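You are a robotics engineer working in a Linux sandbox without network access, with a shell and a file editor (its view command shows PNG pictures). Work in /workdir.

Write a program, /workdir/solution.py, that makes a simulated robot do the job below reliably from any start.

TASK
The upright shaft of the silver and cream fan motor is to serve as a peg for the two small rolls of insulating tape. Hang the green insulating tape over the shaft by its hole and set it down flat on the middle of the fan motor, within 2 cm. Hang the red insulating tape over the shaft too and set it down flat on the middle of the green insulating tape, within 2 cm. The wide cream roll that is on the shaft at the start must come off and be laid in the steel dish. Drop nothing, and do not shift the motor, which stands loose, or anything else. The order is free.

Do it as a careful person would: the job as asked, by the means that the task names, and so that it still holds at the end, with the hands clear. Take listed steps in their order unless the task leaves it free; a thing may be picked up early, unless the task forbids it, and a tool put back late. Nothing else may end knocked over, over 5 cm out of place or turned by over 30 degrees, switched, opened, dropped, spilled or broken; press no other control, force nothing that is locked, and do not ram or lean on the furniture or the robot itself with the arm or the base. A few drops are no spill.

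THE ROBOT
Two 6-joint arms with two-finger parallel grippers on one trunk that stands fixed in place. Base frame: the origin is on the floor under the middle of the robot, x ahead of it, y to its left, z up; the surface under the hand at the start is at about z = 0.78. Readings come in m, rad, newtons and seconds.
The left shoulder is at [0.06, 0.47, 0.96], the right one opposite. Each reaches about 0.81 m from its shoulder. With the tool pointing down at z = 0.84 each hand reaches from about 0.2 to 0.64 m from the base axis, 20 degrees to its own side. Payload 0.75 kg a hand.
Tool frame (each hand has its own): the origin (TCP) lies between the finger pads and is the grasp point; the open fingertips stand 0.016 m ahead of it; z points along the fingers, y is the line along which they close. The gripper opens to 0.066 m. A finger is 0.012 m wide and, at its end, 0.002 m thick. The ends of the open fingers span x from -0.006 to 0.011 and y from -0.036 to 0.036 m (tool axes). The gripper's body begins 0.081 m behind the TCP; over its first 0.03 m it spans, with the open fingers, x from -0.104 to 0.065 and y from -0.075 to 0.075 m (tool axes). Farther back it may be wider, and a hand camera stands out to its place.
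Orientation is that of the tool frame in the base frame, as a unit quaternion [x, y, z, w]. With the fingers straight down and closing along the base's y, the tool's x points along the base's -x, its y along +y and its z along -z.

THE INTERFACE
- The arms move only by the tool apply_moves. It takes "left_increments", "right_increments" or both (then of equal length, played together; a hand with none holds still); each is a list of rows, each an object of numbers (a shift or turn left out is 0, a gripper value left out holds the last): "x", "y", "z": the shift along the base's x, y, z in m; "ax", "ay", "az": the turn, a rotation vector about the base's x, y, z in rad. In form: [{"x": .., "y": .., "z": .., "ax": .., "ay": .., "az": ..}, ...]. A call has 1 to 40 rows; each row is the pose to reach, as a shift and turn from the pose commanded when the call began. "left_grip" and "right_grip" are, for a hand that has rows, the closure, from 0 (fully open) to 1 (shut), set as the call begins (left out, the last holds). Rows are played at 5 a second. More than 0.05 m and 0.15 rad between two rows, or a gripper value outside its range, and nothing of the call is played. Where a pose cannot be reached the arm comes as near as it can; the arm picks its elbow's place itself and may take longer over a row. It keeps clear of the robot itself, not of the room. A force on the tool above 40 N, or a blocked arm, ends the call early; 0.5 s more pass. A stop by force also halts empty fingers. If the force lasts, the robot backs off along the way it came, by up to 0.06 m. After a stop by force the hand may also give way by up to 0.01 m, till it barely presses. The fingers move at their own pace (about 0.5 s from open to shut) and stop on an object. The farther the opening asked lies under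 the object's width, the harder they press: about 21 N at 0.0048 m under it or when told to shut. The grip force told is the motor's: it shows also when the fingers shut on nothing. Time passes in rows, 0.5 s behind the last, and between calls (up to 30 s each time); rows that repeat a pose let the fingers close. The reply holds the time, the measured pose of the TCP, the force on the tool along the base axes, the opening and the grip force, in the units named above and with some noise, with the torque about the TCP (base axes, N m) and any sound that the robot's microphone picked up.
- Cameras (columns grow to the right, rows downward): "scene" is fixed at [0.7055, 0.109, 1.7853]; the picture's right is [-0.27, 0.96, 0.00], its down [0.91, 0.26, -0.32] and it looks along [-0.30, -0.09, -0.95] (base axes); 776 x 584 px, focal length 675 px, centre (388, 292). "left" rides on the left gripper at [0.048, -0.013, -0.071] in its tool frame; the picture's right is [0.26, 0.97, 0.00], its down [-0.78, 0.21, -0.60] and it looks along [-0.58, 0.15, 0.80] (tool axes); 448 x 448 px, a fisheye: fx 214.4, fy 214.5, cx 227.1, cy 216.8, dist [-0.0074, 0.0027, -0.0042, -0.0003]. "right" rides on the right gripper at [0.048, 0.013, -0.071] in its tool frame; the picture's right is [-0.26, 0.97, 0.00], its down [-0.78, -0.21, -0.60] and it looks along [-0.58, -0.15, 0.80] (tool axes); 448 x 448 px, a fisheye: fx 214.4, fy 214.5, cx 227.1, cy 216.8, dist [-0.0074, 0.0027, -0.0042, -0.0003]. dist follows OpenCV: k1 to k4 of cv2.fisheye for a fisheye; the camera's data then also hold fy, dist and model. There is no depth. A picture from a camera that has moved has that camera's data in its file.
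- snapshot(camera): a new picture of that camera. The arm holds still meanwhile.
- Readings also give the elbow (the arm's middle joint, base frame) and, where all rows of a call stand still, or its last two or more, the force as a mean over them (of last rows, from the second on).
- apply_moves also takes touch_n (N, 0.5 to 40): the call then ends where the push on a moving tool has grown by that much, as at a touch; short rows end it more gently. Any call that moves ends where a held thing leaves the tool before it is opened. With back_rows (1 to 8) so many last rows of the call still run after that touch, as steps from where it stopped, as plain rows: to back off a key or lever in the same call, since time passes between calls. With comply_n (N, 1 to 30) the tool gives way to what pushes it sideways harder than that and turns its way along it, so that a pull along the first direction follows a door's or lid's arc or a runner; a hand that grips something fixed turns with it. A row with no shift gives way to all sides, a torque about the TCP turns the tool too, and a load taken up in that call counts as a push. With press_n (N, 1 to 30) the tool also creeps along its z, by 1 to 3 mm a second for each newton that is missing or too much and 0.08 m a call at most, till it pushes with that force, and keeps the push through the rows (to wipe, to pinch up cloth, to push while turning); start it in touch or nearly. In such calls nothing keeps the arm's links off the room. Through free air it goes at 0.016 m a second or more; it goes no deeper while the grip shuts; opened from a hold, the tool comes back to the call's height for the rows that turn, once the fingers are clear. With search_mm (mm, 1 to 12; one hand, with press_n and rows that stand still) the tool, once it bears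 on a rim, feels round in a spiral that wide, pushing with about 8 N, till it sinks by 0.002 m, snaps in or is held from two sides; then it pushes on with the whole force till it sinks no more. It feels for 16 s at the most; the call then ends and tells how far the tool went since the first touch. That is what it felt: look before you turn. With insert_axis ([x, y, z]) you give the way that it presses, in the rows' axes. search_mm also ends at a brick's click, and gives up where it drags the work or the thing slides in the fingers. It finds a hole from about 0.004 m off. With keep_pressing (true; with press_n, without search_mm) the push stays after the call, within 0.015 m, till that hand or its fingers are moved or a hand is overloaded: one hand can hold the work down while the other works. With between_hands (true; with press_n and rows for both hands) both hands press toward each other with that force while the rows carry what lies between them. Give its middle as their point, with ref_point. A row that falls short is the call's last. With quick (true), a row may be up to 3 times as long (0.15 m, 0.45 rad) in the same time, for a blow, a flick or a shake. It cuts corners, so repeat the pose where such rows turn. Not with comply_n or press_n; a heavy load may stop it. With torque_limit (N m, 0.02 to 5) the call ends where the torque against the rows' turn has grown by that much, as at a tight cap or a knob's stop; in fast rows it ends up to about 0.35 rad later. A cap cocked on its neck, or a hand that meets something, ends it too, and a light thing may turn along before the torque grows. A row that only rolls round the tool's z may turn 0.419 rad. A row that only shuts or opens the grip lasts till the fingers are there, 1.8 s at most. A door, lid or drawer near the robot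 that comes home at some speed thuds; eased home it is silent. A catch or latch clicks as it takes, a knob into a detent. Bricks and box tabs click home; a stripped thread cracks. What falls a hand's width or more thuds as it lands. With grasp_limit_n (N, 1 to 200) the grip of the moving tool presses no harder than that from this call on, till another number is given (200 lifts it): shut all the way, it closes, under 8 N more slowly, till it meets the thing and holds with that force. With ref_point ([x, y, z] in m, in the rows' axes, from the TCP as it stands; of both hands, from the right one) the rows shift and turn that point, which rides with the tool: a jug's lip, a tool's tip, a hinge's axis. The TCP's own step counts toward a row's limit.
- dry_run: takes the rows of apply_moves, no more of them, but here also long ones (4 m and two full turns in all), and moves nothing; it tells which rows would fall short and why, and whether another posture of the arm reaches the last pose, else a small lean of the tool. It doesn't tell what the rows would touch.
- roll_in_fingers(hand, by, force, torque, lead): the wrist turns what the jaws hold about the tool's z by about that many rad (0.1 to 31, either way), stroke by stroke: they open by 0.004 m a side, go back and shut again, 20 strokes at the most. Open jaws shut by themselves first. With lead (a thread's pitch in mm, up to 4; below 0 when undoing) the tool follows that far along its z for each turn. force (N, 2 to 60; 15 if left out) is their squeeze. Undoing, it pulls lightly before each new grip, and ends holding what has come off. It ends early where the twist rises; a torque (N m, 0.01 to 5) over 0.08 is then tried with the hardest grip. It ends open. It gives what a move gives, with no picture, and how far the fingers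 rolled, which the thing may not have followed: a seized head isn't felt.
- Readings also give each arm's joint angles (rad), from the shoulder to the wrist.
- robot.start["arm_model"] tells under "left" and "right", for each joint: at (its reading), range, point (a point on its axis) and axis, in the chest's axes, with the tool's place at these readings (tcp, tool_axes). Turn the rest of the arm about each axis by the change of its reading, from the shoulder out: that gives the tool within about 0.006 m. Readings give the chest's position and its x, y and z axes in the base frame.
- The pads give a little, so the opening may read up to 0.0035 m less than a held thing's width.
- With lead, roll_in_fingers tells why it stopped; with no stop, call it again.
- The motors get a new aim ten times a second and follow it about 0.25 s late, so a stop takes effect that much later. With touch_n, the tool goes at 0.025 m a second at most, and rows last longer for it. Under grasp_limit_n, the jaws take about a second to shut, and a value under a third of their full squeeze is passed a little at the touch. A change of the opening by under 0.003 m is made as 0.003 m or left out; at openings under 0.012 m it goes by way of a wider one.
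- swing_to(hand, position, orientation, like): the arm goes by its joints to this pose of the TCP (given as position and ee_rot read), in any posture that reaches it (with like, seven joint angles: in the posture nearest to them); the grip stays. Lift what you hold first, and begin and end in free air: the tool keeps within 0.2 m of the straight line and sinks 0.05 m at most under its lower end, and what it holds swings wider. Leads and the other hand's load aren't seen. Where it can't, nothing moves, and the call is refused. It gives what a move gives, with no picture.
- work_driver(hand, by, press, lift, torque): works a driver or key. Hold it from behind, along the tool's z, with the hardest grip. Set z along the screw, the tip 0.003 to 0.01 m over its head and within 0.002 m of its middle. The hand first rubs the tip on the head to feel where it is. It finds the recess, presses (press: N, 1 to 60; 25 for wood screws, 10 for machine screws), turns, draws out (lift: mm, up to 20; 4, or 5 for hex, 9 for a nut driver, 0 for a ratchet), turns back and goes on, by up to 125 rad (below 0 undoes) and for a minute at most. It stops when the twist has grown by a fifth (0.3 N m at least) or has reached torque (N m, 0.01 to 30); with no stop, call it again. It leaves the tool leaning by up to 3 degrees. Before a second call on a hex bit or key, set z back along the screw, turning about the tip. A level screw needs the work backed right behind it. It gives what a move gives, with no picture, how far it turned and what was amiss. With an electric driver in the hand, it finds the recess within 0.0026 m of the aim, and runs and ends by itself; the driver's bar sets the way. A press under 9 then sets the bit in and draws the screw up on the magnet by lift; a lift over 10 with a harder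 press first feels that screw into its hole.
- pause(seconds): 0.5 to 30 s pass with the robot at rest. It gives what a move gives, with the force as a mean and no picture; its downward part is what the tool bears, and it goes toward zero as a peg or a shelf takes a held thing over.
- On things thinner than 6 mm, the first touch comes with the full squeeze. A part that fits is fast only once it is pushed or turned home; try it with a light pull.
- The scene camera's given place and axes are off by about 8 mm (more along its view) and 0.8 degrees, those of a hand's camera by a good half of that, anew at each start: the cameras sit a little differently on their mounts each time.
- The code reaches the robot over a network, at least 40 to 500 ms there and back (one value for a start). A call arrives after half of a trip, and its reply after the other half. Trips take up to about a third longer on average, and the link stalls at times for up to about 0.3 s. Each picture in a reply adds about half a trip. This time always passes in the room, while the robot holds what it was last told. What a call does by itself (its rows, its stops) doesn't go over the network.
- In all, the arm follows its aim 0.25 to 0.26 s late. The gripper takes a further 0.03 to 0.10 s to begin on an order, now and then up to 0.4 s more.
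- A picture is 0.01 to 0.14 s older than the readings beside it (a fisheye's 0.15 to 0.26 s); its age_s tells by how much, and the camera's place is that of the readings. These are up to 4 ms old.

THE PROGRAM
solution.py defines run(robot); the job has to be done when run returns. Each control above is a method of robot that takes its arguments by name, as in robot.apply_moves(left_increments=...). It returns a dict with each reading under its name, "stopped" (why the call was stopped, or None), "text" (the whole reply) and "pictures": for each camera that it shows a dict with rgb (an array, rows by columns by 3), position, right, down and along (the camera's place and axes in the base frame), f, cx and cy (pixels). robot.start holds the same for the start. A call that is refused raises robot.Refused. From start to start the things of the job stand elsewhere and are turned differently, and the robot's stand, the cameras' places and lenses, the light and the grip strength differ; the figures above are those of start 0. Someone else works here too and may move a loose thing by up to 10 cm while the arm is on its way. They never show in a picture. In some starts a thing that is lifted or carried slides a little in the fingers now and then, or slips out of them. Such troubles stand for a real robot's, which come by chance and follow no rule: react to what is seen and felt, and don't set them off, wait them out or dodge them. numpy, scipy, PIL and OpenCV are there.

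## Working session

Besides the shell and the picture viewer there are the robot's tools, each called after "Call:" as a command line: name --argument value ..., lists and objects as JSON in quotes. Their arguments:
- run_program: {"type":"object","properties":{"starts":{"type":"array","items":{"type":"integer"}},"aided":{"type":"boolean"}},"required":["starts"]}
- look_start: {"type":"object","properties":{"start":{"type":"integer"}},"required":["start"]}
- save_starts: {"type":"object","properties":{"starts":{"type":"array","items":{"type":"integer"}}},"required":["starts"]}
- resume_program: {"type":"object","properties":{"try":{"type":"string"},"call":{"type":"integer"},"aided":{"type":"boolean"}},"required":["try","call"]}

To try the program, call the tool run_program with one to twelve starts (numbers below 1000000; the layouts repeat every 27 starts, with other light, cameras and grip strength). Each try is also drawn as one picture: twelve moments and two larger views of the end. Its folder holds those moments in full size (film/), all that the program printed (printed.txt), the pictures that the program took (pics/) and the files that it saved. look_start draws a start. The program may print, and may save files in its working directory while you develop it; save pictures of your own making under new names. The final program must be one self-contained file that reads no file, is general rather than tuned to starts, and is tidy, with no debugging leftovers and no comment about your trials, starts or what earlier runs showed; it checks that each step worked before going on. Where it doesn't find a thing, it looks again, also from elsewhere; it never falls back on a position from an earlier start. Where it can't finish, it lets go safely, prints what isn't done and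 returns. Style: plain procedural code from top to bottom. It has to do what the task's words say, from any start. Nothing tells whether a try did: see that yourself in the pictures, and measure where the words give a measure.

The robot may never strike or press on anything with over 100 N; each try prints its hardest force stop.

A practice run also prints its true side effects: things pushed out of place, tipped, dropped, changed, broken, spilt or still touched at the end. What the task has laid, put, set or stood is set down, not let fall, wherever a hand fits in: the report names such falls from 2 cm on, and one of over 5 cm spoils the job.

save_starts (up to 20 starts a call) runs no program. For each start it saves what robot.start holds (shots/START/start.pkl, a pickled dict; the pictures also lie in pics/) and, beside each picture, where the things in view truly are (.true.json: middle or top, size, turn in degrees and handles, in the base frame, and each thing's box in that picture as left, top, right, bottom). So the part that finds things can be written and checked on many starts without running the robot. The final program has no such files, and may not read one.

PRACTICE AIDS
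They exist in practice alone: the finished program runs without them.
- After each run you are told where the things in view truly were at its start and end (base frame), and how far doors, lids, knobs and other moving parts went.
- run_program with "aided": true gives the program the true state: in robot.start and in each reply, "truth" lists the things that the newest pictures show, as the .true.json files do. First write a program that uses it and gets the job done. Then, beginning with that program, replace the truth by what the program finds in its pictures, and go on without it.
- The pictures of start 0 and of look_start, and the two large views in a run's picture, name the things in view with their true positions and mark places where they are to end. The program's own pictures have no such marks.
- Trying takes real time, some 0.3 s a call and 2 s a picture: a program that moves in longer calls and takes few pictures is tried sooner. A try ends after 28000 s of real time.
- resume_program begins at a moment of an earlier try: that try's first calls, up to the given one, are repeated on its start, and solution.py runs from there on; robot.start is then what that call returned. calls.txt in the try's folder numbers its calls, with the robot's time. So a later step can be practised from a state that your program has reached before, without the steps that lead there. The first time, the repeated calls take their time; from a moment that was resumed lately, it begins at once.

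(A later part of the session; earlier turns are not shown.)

View /tmp/a.png

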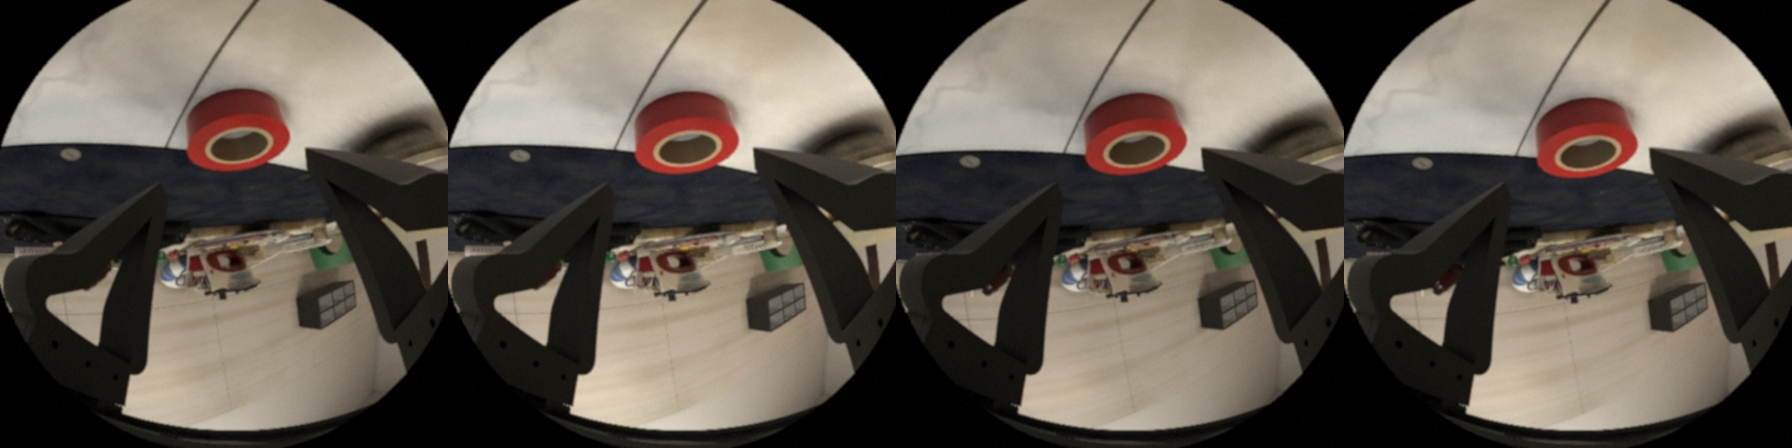

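```bash
cd /workdir; ls dev runs; cat dev/build.sh; cat dev/p1_geometry.py; cat dev/p2_vision.py
```

```text
dev:
__pycache__
build.sh
common.py
exp1.py
mont.py
motor_model.py
mv.py
p1_geometry.py
p2_vision.py
p3_arm.py
p4_task.py
show.py
sol.py
vis.py
wrap.py

runs:
003_start0
004_start0
005_start0
005_start1
005_start10
005_start11
005_start2
005_start3
005_start4
005_start5
005_start6
005_start7
005_start8
005_start9
006_start0
007_start0
008_start0
009_start0
010_start0
011_start0
011_start5
012_start0
012_start5
#!/bin/bash
cd /workdir/dev; cat p1_geometry.py p2_vision.py p3_arm.py p4_task.py > sol.py
if [ "$1" = final ]; then cp sol.py ../solution.py; else cat sol.py wrap.py > ../solution.py; fi
"""Lay the cream roll in the steel dish, then stack the green and the red tape on the motor's shaft.

The scene camera tells roughly where things are. All fine work goes by the hand cameras: the outline
of each round thing is fitted in the picture, which gives its place relative to the fingers. The same
fits tell how far the arm's joints truly stand from their readings.
"""
import cv2
import numpy as np
from scipy.spatial.transform import Rotation

UP = np.array([0.0, 0.0, 1.0])
LEVEL = np.eye(3)
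TABLE_Z = 0.78
OPEN = 0.066


class Trouble(Exception):
    """A step did not work; the message says why."""


# ---------------------------------------------------------------- geometry

def unit(v):
    return v / np.maximum(np.linalg.norm(v, axis=-1, keepdims=True), 1e-12)


def turn(rotation_vector):
    return cv2.Rodrigues(np.asarray(rotation_vector, float))[0]


def turn_of(matrix):
    return Rotation.from_matrix(matrix).as_rotvec()


def turn_onto(a, b):
    """The smallest rotation that takes the unit vector a to b."""
    cross = np.cross(a, b)
    return turn(unit(cross) * np.arctan2(np.linalg.norm(cross), a @ b))


def degrees_between(a, b):
    return np.degrees(np.arccos(np.clip(a @ b, -1, 1)))


def flat(v):
    return v * [1.0, 1.0, 0.0]


def apart(a, b):
    """Distance as seen from above."""
    return np.linalg.norm(flat(a - b))


def jacobian(function, x):
    here = function(x)
    return here, np.stack([(function(x + 1e-6 * e) - here) / 1e-6 for e in np.eye(len(x))], 1)


# ---------------------------------------------------------------- what the things look like
# An edge is known by what is greater on its inner side (a minus sign: on its outer side).
BRIGHT, GREENER, REDDER, ANY = 1, 2, 3, 4
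CHANNELS = np.array([[0, 0, 0], [0.33, 0.34, 0.33], [-1, 1, 0], [1, -1, 0], [0, 0, 0]], np.float32)

# Shapes stand on z = 0 around the z axis.
#   rings:  radius, z, the way its wall faces (1 out, -1 in), the way its face looks (1 up, -1 down),
#           edge kind where only one of the two is seen, edge kind where both are
#   sides:  radius, lower z, upper z, edge kind
#   solids: inner radius, outer radius, lower z, upper z
TAPE_RADIUS, TAPE_HEIGHT = 0.031, 0.019
ROLL_HOLE, ROLL_RADIUS, ROLL_HEIGHT = 0.038, 0.056, 0.025
DISH_FLOOR, DISH_HEIGHT, DISH_Z = 0.014, 0.042, 0.782
MOTOR_Z, HUB_SEAT, SHAFT_TOP, SHAFT_RADIUS = 0.852, 0.009, 0.106, 0.0063


def tape_shape(name, colour):
    return dict(name=name,
                rings=[(TAPE_RADIUS, 0, 1, -1, colour, 0), (TAPE_RADIUS, TAPE_HEIGHT, 1, 1, colour, BRIGHT),
                       (0.0209, TAPE_HEIGHT, 0, 1, -colour, 0)],
                sides=[(TAPE_RADIUS, 0.002, 0.017, colour)],
                solids=[(0.017, TAPE_RADIUS, 0, TAPE_HEIGHT)])


GREEN = tape_shape("green tape", GREENER)
RED = tape_shape("red tape", REDDER)
ROLL = dict(name="cream roll",
            rings=[(ROLL_RADIUS, ROLL_HEIGHT, 1, 1, ANY, BRIGHT), (ROLL_HOLE, ROLL_HEIGHT, -1, 1, -BRIGHT, -BRIGHT),
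                   (ROLL_RADIUS, 0, 1, -1, ANY, 0)],
            sides=[(ROLL_RADIUS, 0.003, 0.022, ANY)],
            solids=[(ROLL_HOLE, ROLL_RADIUS, 0, ROLL_HEIGHT)])
DISH = dict(name="steel dish",
            rings=[(0.074, DISH_HEIGHT, 1, 1, ANY, ANY), (0.062, DISH_FLOOR, 0, 1, ANY, 0)],
            sides=[],
            solids=[(0.071, 0.074, 0.036, DISH_HEIGHT), (0.067, 0.071, 0.026, 0.038)])
MOTOR = dict(name="fan motor",
             rings=[(0.0793, -0.014, 1, 1, ANY, BRIGHT), (0.0478, -0.0065, 1, 1, 0, -BRIGHT),
                    (0.022, 0.002, 1, 1, 0, -BRIGHT), (0.0192, 0.007, 1, 1, 0, BRIGHT),
                    (0.0076, 0.0075, 1, 1, 0, -BRIGHT)],
             sides=[(SHAFT_RADIUS, 0.014, SHAFT_TOP - 0.003, ANY)],
             solids=[(-1, 0.079, -0.072, -0.015), (-1, 0.043, -0.072, -0.001), (-1, 0.017, -0.072, 0.006),
                     (-1, SHAFT_RADIUS, 0, SHAFT_TOP)])


def stacked(base, top, z):
    """The shape of base with top lying on it at height z."""
    return dict(name=base["name"] + " with " + top["name"],
                rings=base["rings"] + [(radius, h + z, *rest) for radius, h, *rest in top["rings"]],
                sides=base["sides"] + [(radius, low + z, high + z, kind) for radius, low, high, kind in top["sides"]],
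                solids=base["solids"] + [(inner, outer, low + z, high + z) for inner, outer, low, high in top["solids"]])


# A finger's outline in the tool frame (y counted from the pad): from, to, outward direction, points.
FINGER_EDGES = [((-0.0020, 0.0004, 0.012), (-0.0211, 0.0058, -0.040), (0, -1, 0), 20),
                ((0.0010, 0.0001, 0.016), (0.0075, 0.0, 0.0162), (0, -1, 0.3), 6),
                ((0.0098, 0.0029, 0.014), (0.0155, 0.0160, -0.015), (0.5, 1, 0.3), 14)]


# ---------------------------------------------------------------- fitting shapes to pictures

def make_view(picture):
    view = {key: picture[key] for key in ("f", "fy", "cx", "cy", "dist") if key in picture}
    view["eye"] = np.array(picture["position"], float)
    view["axes"] = Rotation.from_matrix(np.array([picture["right"], picture["down"], picture["along"]]).T).as_matrix()
    view["image"] = cv2.GaussianBlur(picture["rgb"].astype(np.float32), (0, 0), 0.7)
    view["blurred"] = cv2.GaussianBlur(view["image"], (0, 0), 2)
    return view


def project(view, points):
    local = (points - view["eye"]) @ view["axes"]
    if "dist" in view:
        radius = np.hypot(local[..., 0], local[..., 1])
        angle = np.arctan2(radius, local[..., 2])
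        scale = angle * np.polyval([*view["dist"][::-1], 1], angle ** 2) / np.maximum(radius, 1e-9)
    else:
        scale = 1 / np.maximum(local[..., 2], 1e-3)
    return np.stack([view["cx"] + view["f"] * scale * local[..., 0],
                     view["cy"] + view.get("fy", view["f"]) * scale * local[..., 1]], -1) - 0.5


def in_picture(view, pixels):
    height, width = view["image"].shape[:2]
    u, v = pixels[..., 0], pixels[..., 1]
    inside = (u > 3) & (u < width - 4) & (v > 3) & (v < height - 4)
    if "dist" in view:
        inside &= np.hypot(u - view["cx"], v - view["cy"]) < width / 2
    return inside


def colours_at(image, pixels):
    return cv2.remap(image, pixels.astype(np.float32), None, cv2.INTER_LINEAR, borderMode=cv2.BORDER_REPLICATE)


def contrast(step, kinds):
    """How strongly a colour step (inside less outside) speaks for each kind of edge."""
    named = np.einsum("...nc,nc->...n", step, CHANNELS[np.abs(kinds)] * np.sign(kinds)[:, None].astype(np.float32))
    any_step = np.sqrt(step.mean(-1) ** 2 + np.sum(np.diff(step, axis=-1) ** 2, -1))
    return np.where(kinds == ANY, any_step, named)


def sight_lines(points, eye):
    """Points on the way from each point to the eye, closest together at the start."""
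    fractions = np.linspace(0.08, 1, 120) ** 2 * min(1, 0.35 / np.linalg.norm(points.mean(0) - eye))
    return points[:, None] + (eye - points)[:, None] * fractions[:, None]


def in_solids(points, solids, grow):
    radius, z = np.hypot(points[..., 0], points[..., 1]), points[..., 2]
    inside = np.zeros(z.shape, bool)
    for inner, outer, low, high in solids:
        inside |= (radius > inner - grow) & (radius < outer + grow) & (z > low - grow) & (z < high + grow)
    return inside


def in_fingers(points, gap, grow):
    x, out, back = points[..., 0], np.abs(points[..., 1]) - gap / 2, 0.016 - points[..., 2]
    return ((back > -grow) & (back < 0.085) & (x > -0.0006 - 0.37 * back - grow) & (x < 0.0095 + 0.26 * back + grow)
            & (out > 0.1 * back - grow) & (out < 0.002 + 0.45 * back + grow))


def hidden(view, points, others):
    """Which points lie behind the fingers or behind other things that were found in this view."""
    lines = sight_lines(points, view["eye"])
    covered = np.zeros(lines.shape[:2], bool)
    if "tool" in view:
        covered |= in_fingers((lines - view["tool"][0]) @ view["tool"][1], view["gap"], 0.0015)
    for other in others:
        covered |= in_solids((lines - other["at"]) @ other["axes"], other["shape"]["solids"], 0.0007) \
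            & (np.arange(lines.shape[1]) > 10)
    return covered.any(1)


def outline(shape, eye, count=72):
    """Points on the edges seen from eye (in the shape's frame): place, tangent, outward direction, kind."""
    if "edges" in shape:
        return shape["edges"]
    angles = np.arange(count) * 2 * np.pi / count
    radial = np.stack([np.cos(angles), np.sin(angles), 0 * angles], -1)
    parts = []
    for radius, z, wall, face, if_one, if_both in shape["rings"]:
        points = radial * radius + z * UP
        wall_seen, face_seen = np.sum((eye - points) * radial, -1) * wall > 0, (eye[2] - z) * face > 0
        kinds = np.where(wall_seen & face_seen, if_both, np.where(wall_seen | face_seen, if_one, 0))
        parts.append((points, np.cross(UP, radial), radial, kinds))
    distance = np.hypot(eye[0], eye[1])
    for radius, low, high, kind in shape["sides"]:
        if distance > 1.2 * radius:
            heights = np.linspace(low, high, max(3, int((high - low) * count / 0.2)))
            for side in (-1, 1):
                angle = np.arctan2(eye[1], eye[0]) + side * np.arccos(radius / distance)
                outward = np.tile([np.cos(angle), np.sin(angle), 0], (len(heights), 1))
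                parts.append((outward * radius + heights[:, None] * UP, 0 * outward + UP, outward,
                              np.full(len(heights), kind)))
    points, tangents, outward, kinds = map(np.concatenate, zip(*parts))
    seen = (kinds != 0) & ~in_solids(sight_lines(points, eye), shape["solids"], -0.0005).any(1)
    return points[seen], tangents[seen], outward[seen], kinds[seen]


def edges_in_view(view, shape, at, axes, others, count=72):
    """The shape's visible edge points: place, pixel, outward normal in the picture, kind."""
    points, tangents, outward, kinds = outline(shape, (view["eye"] - at) @ axes, count)
    points = points @ axes.T + at
    pixels = project(view, points)
    normals = unit(project(view, points + 1e-4 * tangents @ axes.T) - pixels)[:, ::-1] * [1, -1]
    normals *= np.sign(np.sum(normals * (project(view, points + 1e-4 * outward @ axes.T) - pixels), -1))[:, None]
    seen = ~hidden(view, points, others)
    return points[seen], pixels[seen], normals[seen], kinds[seen]


def nearest_edges(view, pixels, normals, kinds, reach):
    """For each point, the shift along its normal to the best edge nearby, and that edge's strength."""
    shifts = np.arange(-reach - 1.5, reach + 1.6, 0.5)
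    colours = colours_at(view["image"], pixels + shifts[:, None, None] * normals)
    strength, shifts = contrast(colours[:-6] - colours[6:], kinds), shifts[3:-3]
    peaks = np.zeros(strength.shape, bool)
    peaks[1:-1] = (strength[1:-1] >= strength[:-2]) & (strength[1:-1] > strength[2:]) & (strength[1:-1] > 0)
    merit = np.sqrt(strength * peaks + 0.0) * np.exp(-0.5 * (shifts[:, None] / reach) ** 2)
    best, each = np.clip(merit.argmax(0), 1, len(shifts) - 2), np.arange(len(pixels))
    before, peak, after = strength[best - 1, each], strength[best, each], strength[best + 1, each]
    shift = shifts[best] + 0.25 * (before - after) / np.minimum(before - 2 * peak + after, -1e-6)
    return shift * peaks[best, each], peak * peaks[best, each]


def fit_shape(view, shape, at, expected_at, expected_axes, doubt, others):
    """Move the shape from at until its edges lie on the picture's. None if too little of it shows."""
    axes, trust = expected_axes, 1 / np.square(doubt)
    for reach in (6, 4, 3, 2, 2):
        points, pixels, normals, kinds = edges_in_view(view, shape, at, axes, others)
        inside = in_picture(view, pixels)
        if inside.sum() < 20:
            return None
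        points, pixels, normals, kinds = points[inside], pixels[inside], normals[inside], kinds[inside]
        shift, strength = nearest_edges(view, pixels, normals, kinds, reach)
        slope = np.stack([np.sum((project(view, points + 1e-5 * e) - pixels) * normals, -1) / 1e-5 for e in LEVEL], -1)
        slope = np.hstack([slope, np.cross(points - at, slope)])
        so_far = np.r_[at - expected_at, turn_of(axes @ expected_axes.T)]
        clear, step = np.clip((strength - 4) / 12, 0, 1), np.zeros(6)
        for slack in reach / np.arange(1, 5):
            weight = clear / (1 + ((shift - slope @ step) / slack) ** 2) ** 2
            information = slope.T @ (slope * weight[:, None]) + np.diag(trust)
            step = np.linalg.solve(information, slope.T @ (weight * shift) - trust * so_far)
        at, axes = at + step[:3], turn(step[3:]) @ axes
    agree = clear * (np.abs(shift - slope @ step) < 1)
    return dict(shape=shape, at=at, axes=axes, match=agree.sum() / max(len(agree), 40),
                spread=np.sqrt(np.diag(np.linalg.inv(information))))


def grid(*ranges):
    return np.stack(np.meshgrid(*ranges), -1).reshape(-1, len(ranges))


def rough_scores(view, shape, at, axes, shifts, others):
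    """How well the shape's edges agree with the blurred picture at each of the shifted places."""
    points, _, normals, kinds = edges_in_view(view, shape, at, axes, others, 36)
    if len(points) < 8:
        return np.zeros(len(shifts))
    pixels = project(view, points + shifts[:, None])
    across, along = (contrast(colours_at(view["blurred"], pixels - way) - colours_at(view["blurred"], pixels + way), kinds)
                     for way in (2 * normals, normals[:, ::-1] * [2, -2]))
    return np.sum(np.tanh((across - np.abs(along)) / 20) * in_picture(view, pixels), -1) / np.sqrt(len(points))


def find(view, shape, at, axes=LEVEL, others=(), reach=0.008, rise=0.004, lean=0.1):
    """Find the shape within reach of at, and within rise above or below it. None if it is not there."""
    distance = np.linalg.norm(at - view["eye"])
    count = int(np.ceil(reach / (0.1 * distance)))
    half, levels = reach / count, int(rise / (0.04 * distance))
    within = np.arange(-half, half, 2.5 * distance / view["f"])
    shifts = grid(within, within, np.arange(-levels, levels + 1) * rise / max(levels, 1))
    tiles = at + grid(*[np.linspace(half - reach, reach - half, count)] * 2, [0])
    scores = np.concatenate([rough_scores(view, shape, tile, axes, shifts, others) for tile in tiles])
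    places = (tiles[:, None] + shifts).reshape(-1, 3)
    pixels, guesses = project(view, places), [at]
    for _ in range(3 + count):
        guesses.append(places[scores.argmax()])
        scores[np.linalg.norm(pixels - pixels[scores.argmax()], axis=1) < 6] = -np.inf
    doubt = (reach / 2, reach / 2, rise / 2, lean, lean, lean)
    fits = [fit_shape(view, shape, guess, at, axes, doubt, others) for guess in guesses]
    fits = [fit for fit in fits if fit and fit["match"] > 0.5 and abs(fit["at"][2] - at[2]) < 1.5 * rise + 0.003]
    return max(fits, key=lambda fit: fit["match"], default=None)
```

```bash
cd /workdir; cat dev/p3_arm.py
```

```text
# ---------------------------------------------------------------- the arms
# "q" are the joint angles as read. The true angles are q + offsets, and the offsets are learnt from pictures.
# A goal is a dict: the tool-frame "point" is to be "at" a place, the tool-frame direction "up" is to be
# vertical, and the fingers are to head "swing" rad to the left of the arm's own plane.
JOINTS = [0, 1, 3, 4, 5, 6]
PAD = np.array([0.004, 0.0, 0.007])
LAG_RISING = np.array([0.002, -0.003, 0.004, 0.002, 0.003, 0.002])
LAG_FALLING = np.array([-0.002, -0.033, -0.010, -0.002, -0.008, -0.002])


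def make_arm(robot, name):
    model, chest = robot.start["arm_model"][name], np.array(robot.start["chest position"])
    arm = dict(robot=robot, name=name, offsets=np.zeros(6), offset_doubt=np.eye(6) * 0.05 ** 2, last_look=None,
               lag_rising=LAG_RISING.copy(), lag_falling=LAG_FALLING.copy(), holds=None,
               zero=np.array(model["at"])[JOINTS], limits=np.array(model["range"])[JOINTS] + [0.1, -0.1],
               joint_axes=unit(np.array(model["axis"])[JOINTS]), joint_points=np.array(model["point"])[JOINTS] + chest,
               tcp=np.array(model["tcp"]) + chest, tool_axes=Rotation.from_matrix(np.array(model["tool_axes"]).T).as_matrix())
    arm["shoulder"] = arm["joint_points"][1]
    arm["wrist"] = (arm["joint_points"][4] - arm["tcp"]) @ arm["tool_axes"]
    camera = make_view(robot.start["pictures"][name])
    arm["told_mount"] = (camera["eye"] - arm["tcp"]) @ arm["tool_axes"], arm["tool_axes"].T @ camera["axes"]
    arm["mount"] = arm["told_mount"]
    take_readings(arm, robot.start)
    return arm


def forward(arm, q):
    """The tool's place and axes at these joint angles."""
    axes, shift = LEVEL, np.zeros(3)
    for axis, point, angle in zip(arm["joint_axes"], arm["joint_points"], q - arm["zero"]):
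        step = turn(axis * angle)
        shift, axes = shift + axes @ (point - step @ point), axes @ step
    return axes @ arm["tcp"] + shift, axes @ arm["tool_axes"]


def true_pose(arm, q=None):
    return forward(arm, (arm["q"] if q is None else q) + arm["offsets"])


def solve_joints(arm, miss, q, steps=12):
    for _ in range(steps):
        error, slope = jacobian(miss, q)
        step = np.linalg.solve(slope.T @ slope + 1e-6 * np.eye(6), -slope.T @ error)
        q = np.clip(q + step / max(1, np.abs(step).max() / 0.3), *arm["limits"].T)
        if np.abs(step).max() < 1e-4:
            break
    return q


def joints_at(arm, place, axes, near):
    """The joint angles close to near that put the tool, as read, at this pose."""
    def miss(q):
        p, r = forward(arm, q)
        return np.r_[p - place, 0.2 * np.cross(axes.T, r.T).sum(0) / 2, 0.01 * (q - near)]
    return solve_joints(arm, miss, near)


def take_readings(arm, reply):
    name = arm["name"]
    arm["q"] = joints_at(arm, np.array(reply[name + "_position"]), Rotation.from_quat(reply[name + "_ee_rot"]).as_matrix(),
                         np.array(reply[name + "_joint angles"])[JOINTS])
    arm["gap"] = reply[name + "_finger_gap"]


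def swing_of(arm, place, axes):
    plane, fingers = place + axes @ arm["wrist"] - arm["shoulder"], axes[:, 2]
    return np.arctan2(plane[0] * fingers[1] - plane[1] * fingers[0], plane[:2] @ fingers[:2])


def leaning(degrees):
    """The tool-frame direction that is vertical when the fingers lean forward by so much."""
    return np.array([-np.sin(np.radians(degrees)), 0.0, -np.cos(np.radians(degrees))])


def make_goal(at, up, point=PAD, swing=0.0):
    return dict(at=np.array(at, float), up=up, point=point, swing=swing)


def goal_miss(arm, goal, q):
    place, axes = true_pose(arm, q)
    return np.r_[place + axes @ goal["point"] - goal["at"], 0.2 * (axes @ goal["up"] - UP),
                 0.05 * (swing_of(arm, place, axes) - goal["swing"]), 0.004 * (q[3] + arm["offsets"][3])]


def joints_for(arm, goal, near, steps=12):
    return solve_joints(arm, lambda q: goal_miss(arm, goal, q), near, steps)


def where_now(arm, goal):
    """The goal, with the same point, that the arm meets as it stands."""
    place, axes = true_pose(arm)
    return make_goal(place + axes @ goal["point"], UP @ axes, goal["point"], swing_of(arm, place, axes))


def joint_path(arm, start, goal, q, fractions):
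    path = []
    for f in fractions:
        between = {key: start[key] + f * (goal[key] - start[key]) for key in goal}
        q = joints_for(arm, dict(between, up=unit(between["up"])), q)
        path.append(q)


def swing_to(arm, q):
    """Go by the joints; this also makes the commanded pose known."""
    place, axes = forward(arm, q)
    reply = arm["robot"].swing_to(hand=arm["name"], position=place.tolist(),
                                  orientation=Rotation.from_matrix(axes).as_quat().tolist(),
                                  like=np.insert(q, 2, 0).tolist())
    arm["command"] = q
    take_readings(arm, reply)


def play(arm, commands, **options):
    """Play a list of commanded joint angles as rows, split where the steps would be too long."""
    dense, last = [], arm["command"]
    for q in commands:
        (p0, r0), (p1, r1) = forward(arm, last), forward(arm, q)
        parts = 1 + int(max(np.linalg.norm(p1 - p0) / 0.045, np.linalg.norm(turn_of(r1 @ r0.T)) / 0.13,
                            np.abs(q - last).max() / 0.25))
        dense += [last + (q - last) * (k + 1) / parts for k in range(parts)]
        last = q
    for first in range(0, len(dense), 40):
        p0, r0 = forward(arm, arm["command"])
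        poses = [forward(arm, q) for q in dense[first:first + 40]]
        rows = [dict(zip(("x", "y", "z", "ax", "ay", "az"), np.r_[p - p0, turn_of(r @ r0.T)].tolist())) for p, r in poses]
        reply = arm["robot"].apply_moves(**{arm["name"] + "_increments": rows}, **options)
        take_readings(arm, reply)
        if reply["stopped"]:
            arm["command"] = arm["q"] + (arm["lag_rising"] + arm["lag_falling"]) / 2
            raise Trouble(f"the {arm['name']} hand was stopped: {reply['stopped']}")
        arm["command"] = dense[first:first + 40][-1]


def follow(arm, path):
    """Follow a joint path, leading each joint by the lag that its friction causes in that direction."""
    began, last, lag = arm["q"], arm["q"].copy(), arm["command"] - arm["q"]
    commands, rose, fell = [], np.zeros(6, bool), np.zeros(6, bool)
    for q in path:
        rising, falling = q - last > 0.0008, q - last < -0.0008
        lag = np.where(rising, np.maximum(lag, arm["lag_rising"]), np.where(falling, np.minimum(lag, arm["lag_falling"]), lag))
        last = np.where(rising | falling, q, last)
        rose, fell = rose | rising, fell | falling
        commands.append(q + lag)
    play(arm, commands + commands[-1:])
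    moved, lag = arm["q"] - began, arm["command"] - arm["q"]
    arm["lag_rising"] = np.where(rose & ~fell & (moved > 0.0015), np.minimum(lag - 0.001, LAG_RISING + 0.008), arm["lag_rising"])
    arm["lag_falling"] = np.where(fell & ~rose & (moved < -0.0015), np.maximum(lag + 0.001, LAG_FALLING - 0.012), arm["lag_falling"])


def move(arm, goal, speed=0.12, within=None):
    """Take the goal's point along a straight line; with within, correct until it is that close."""
    start = where_now(arm, goal)
    seconds = max(np.linalg.norm(goal["at"] - start["at"]) / speed, degrees_between(goal["up"], start["up"]) / 25,
                  abs(goal["swing"] - start["swing"]) / 0.5)
    steps = 1 + int(seconds / 0.2)
    path = joint_path(arm, start, goal, arm["q"], (1 - np.cos(np.pi * np.arange(1, steps + 1) / steps)) / 2)
    if np.linalg.norm(goal_miss(arm, goal, path[-1])[:6]) > 0.01:
        raise Trouble(f"the {arm['name']} hand cannot reach {np.round(goal['at'], 3)}")
    follow(arm, path)
    for _ in range(6 if within else 0):
        miss = goal_miss(arm, goal, arm["q"]) - goal_miss(arm, goal, path[-1])
        if np.linalg.norm(miss[:6] * [1, 1, 0.7, 0.4, 0.4, 0.4]) < within:
            break
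        follow(arm, [joints_for(arm, goal, arm["q"])])


def shift(arm, by, speed=0.08):
    """Move the hand by so much without turning it."""
    goal = where_now(arm, dict(point=PAD))
    move(arm, dict(goal, at=goal["at"] + by), speed)


def set_gap(arm, gap):
    play(arm, [arm["command"]] * 4, **{arm["name"] + "_grip": float(np.clip(1 - gap / OPEN, 0, 1))})


def heading(arm):
    """The level directions ahead of the fingers and to their left."""
    left = unit(flat(true_pose(arm)[1][:, 1]))
    return np.cross(left, UP), left


def park_goal(arm):
    return make_goal(arm["shoulder"] + [0.36, 0.03 * np.sign(arm["shoulder"][1]), 0.16], leaning(75))


# ---------------------------------------------------------------- looking with a hand

def look(arm):
    """A new picture of the hand's camera, placed where that camera truly is."""
    view = make_view(arm["robot"].snapshot(camera=arm["name"])["pictures"][arm["name"]])
    axes = view["axes"] @ arm["told_mount"][1].T
    arm["q"] = joints_at(arm, view["eye"] - axes @ arm["told_mount"][0], axes, arm["q"])
    return place_view(arm, view)


def place_view(arm, view):
    place, axes = true_pose(arm)
    return dict(view, eye=place + axes @ arm["mount"][0], axes=axes @ arm["mount"][1], tool=(place, axes), gap=arm["gap"])


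def find_camera_mount(arm):
    """Fit the open fingers' outline, to learn where the camera sits on the hand."""
    parts = []
    for side in ([1, 1, 1], [1, -1, 1]):
        for a, b, outward, count in FINGER_EDGES:
            points = (np.linspace(a, b, count) + [0, arm["gap"] / 2, 0]) * side
            parts.append((points, 0 * points + unit(points[-1] - points[0]), 0 * points + np.multiply(outward, side),
                          np.full(count, -BRIGHT)))
    fingers = dict(edges=tuple(map(np.concatenate, zip(*parts))))
    picture = arm["robot"].snapshot(camera=arm["name"])["pictures"][arm["name"]]
    view = make_view(dict(picture, rgb=np.maximum(picture["rgb"], arm["robot"].start["pictures"][arm["name"]]["rgb"])))
    view["eye"], view["axes"] = eye, axes = arm["told_mount"]
    shifts = grid(*[np.arange(-0.012, 0.0121, 0.001)] * 3)
    guess = shifts[rough_scores(view, fingers, np.zeros(3), LEVEL, shifts, ()).argmax()]
    fit = fit_shape(view, fingers, guess, np.zeros(3), LEVEL, (0.005,) * 3 + (0.005,) * 3, ())
    if not fit or fit["match"] < 0.6:
        return False
    arm["mount"] = (eye - fit["at"]) @ fit["axes"], fit["axes"].T @ axes
    return True


def in_tool(arm, thing):
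    place, axes = true_pose(arm)
    return dict(thing, at=(thing["at"] - place) @ axes, axes=axes.T @ thing["axes"])


def in_room(arm, thing):
    place, axes = true_pose(arm)
    return dict(thing, at=place + axes @ thing["at"], axes=axes @ thing["axes"])


def learn_offsets(arm, thing, z):
    """A thing known to stand upright at height z corrects the joint offsets. Returns it in the corrected frame."""
    local = in_tool(arm, thing)
    if arm["last_look"] is not None:
        arm["offset_doubt"] = arm["offset_doubt"] + np.eye(6) * (0.002 + 0.015 * min(1, np.linalg.norm(arm["q"] - arm["last_look"]))) ** 2
    arm["last_look"] = arm["q"]

    def miss(offsets):
        place, axes = forward(arm, arm["q"] + offsets)
        return np.r_[(axes @ local["axes"][:, 2])[:2], (place + axes @ local["at"])[2] - z]
    error, slope = jacobian(miss, arm["offsets"])
    noise = np.diag(np.square(np.r_[thing["spread"][3:5] + 0.003, thing["spread"][2] + 0.0007]))
    gain = arm["offset_doubt"] @ slope.T @ np.linalg.inv(slope @ arm["offset_doubt"] @ slope.T + noise)
    arm["offsets"] = arm["offsets"] - gain @ error
    arm["offset_doubt"] = (np.eye(6) - gain @ slope) @ arm["offset_doubt"]
    return in_room(arm, local)
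```

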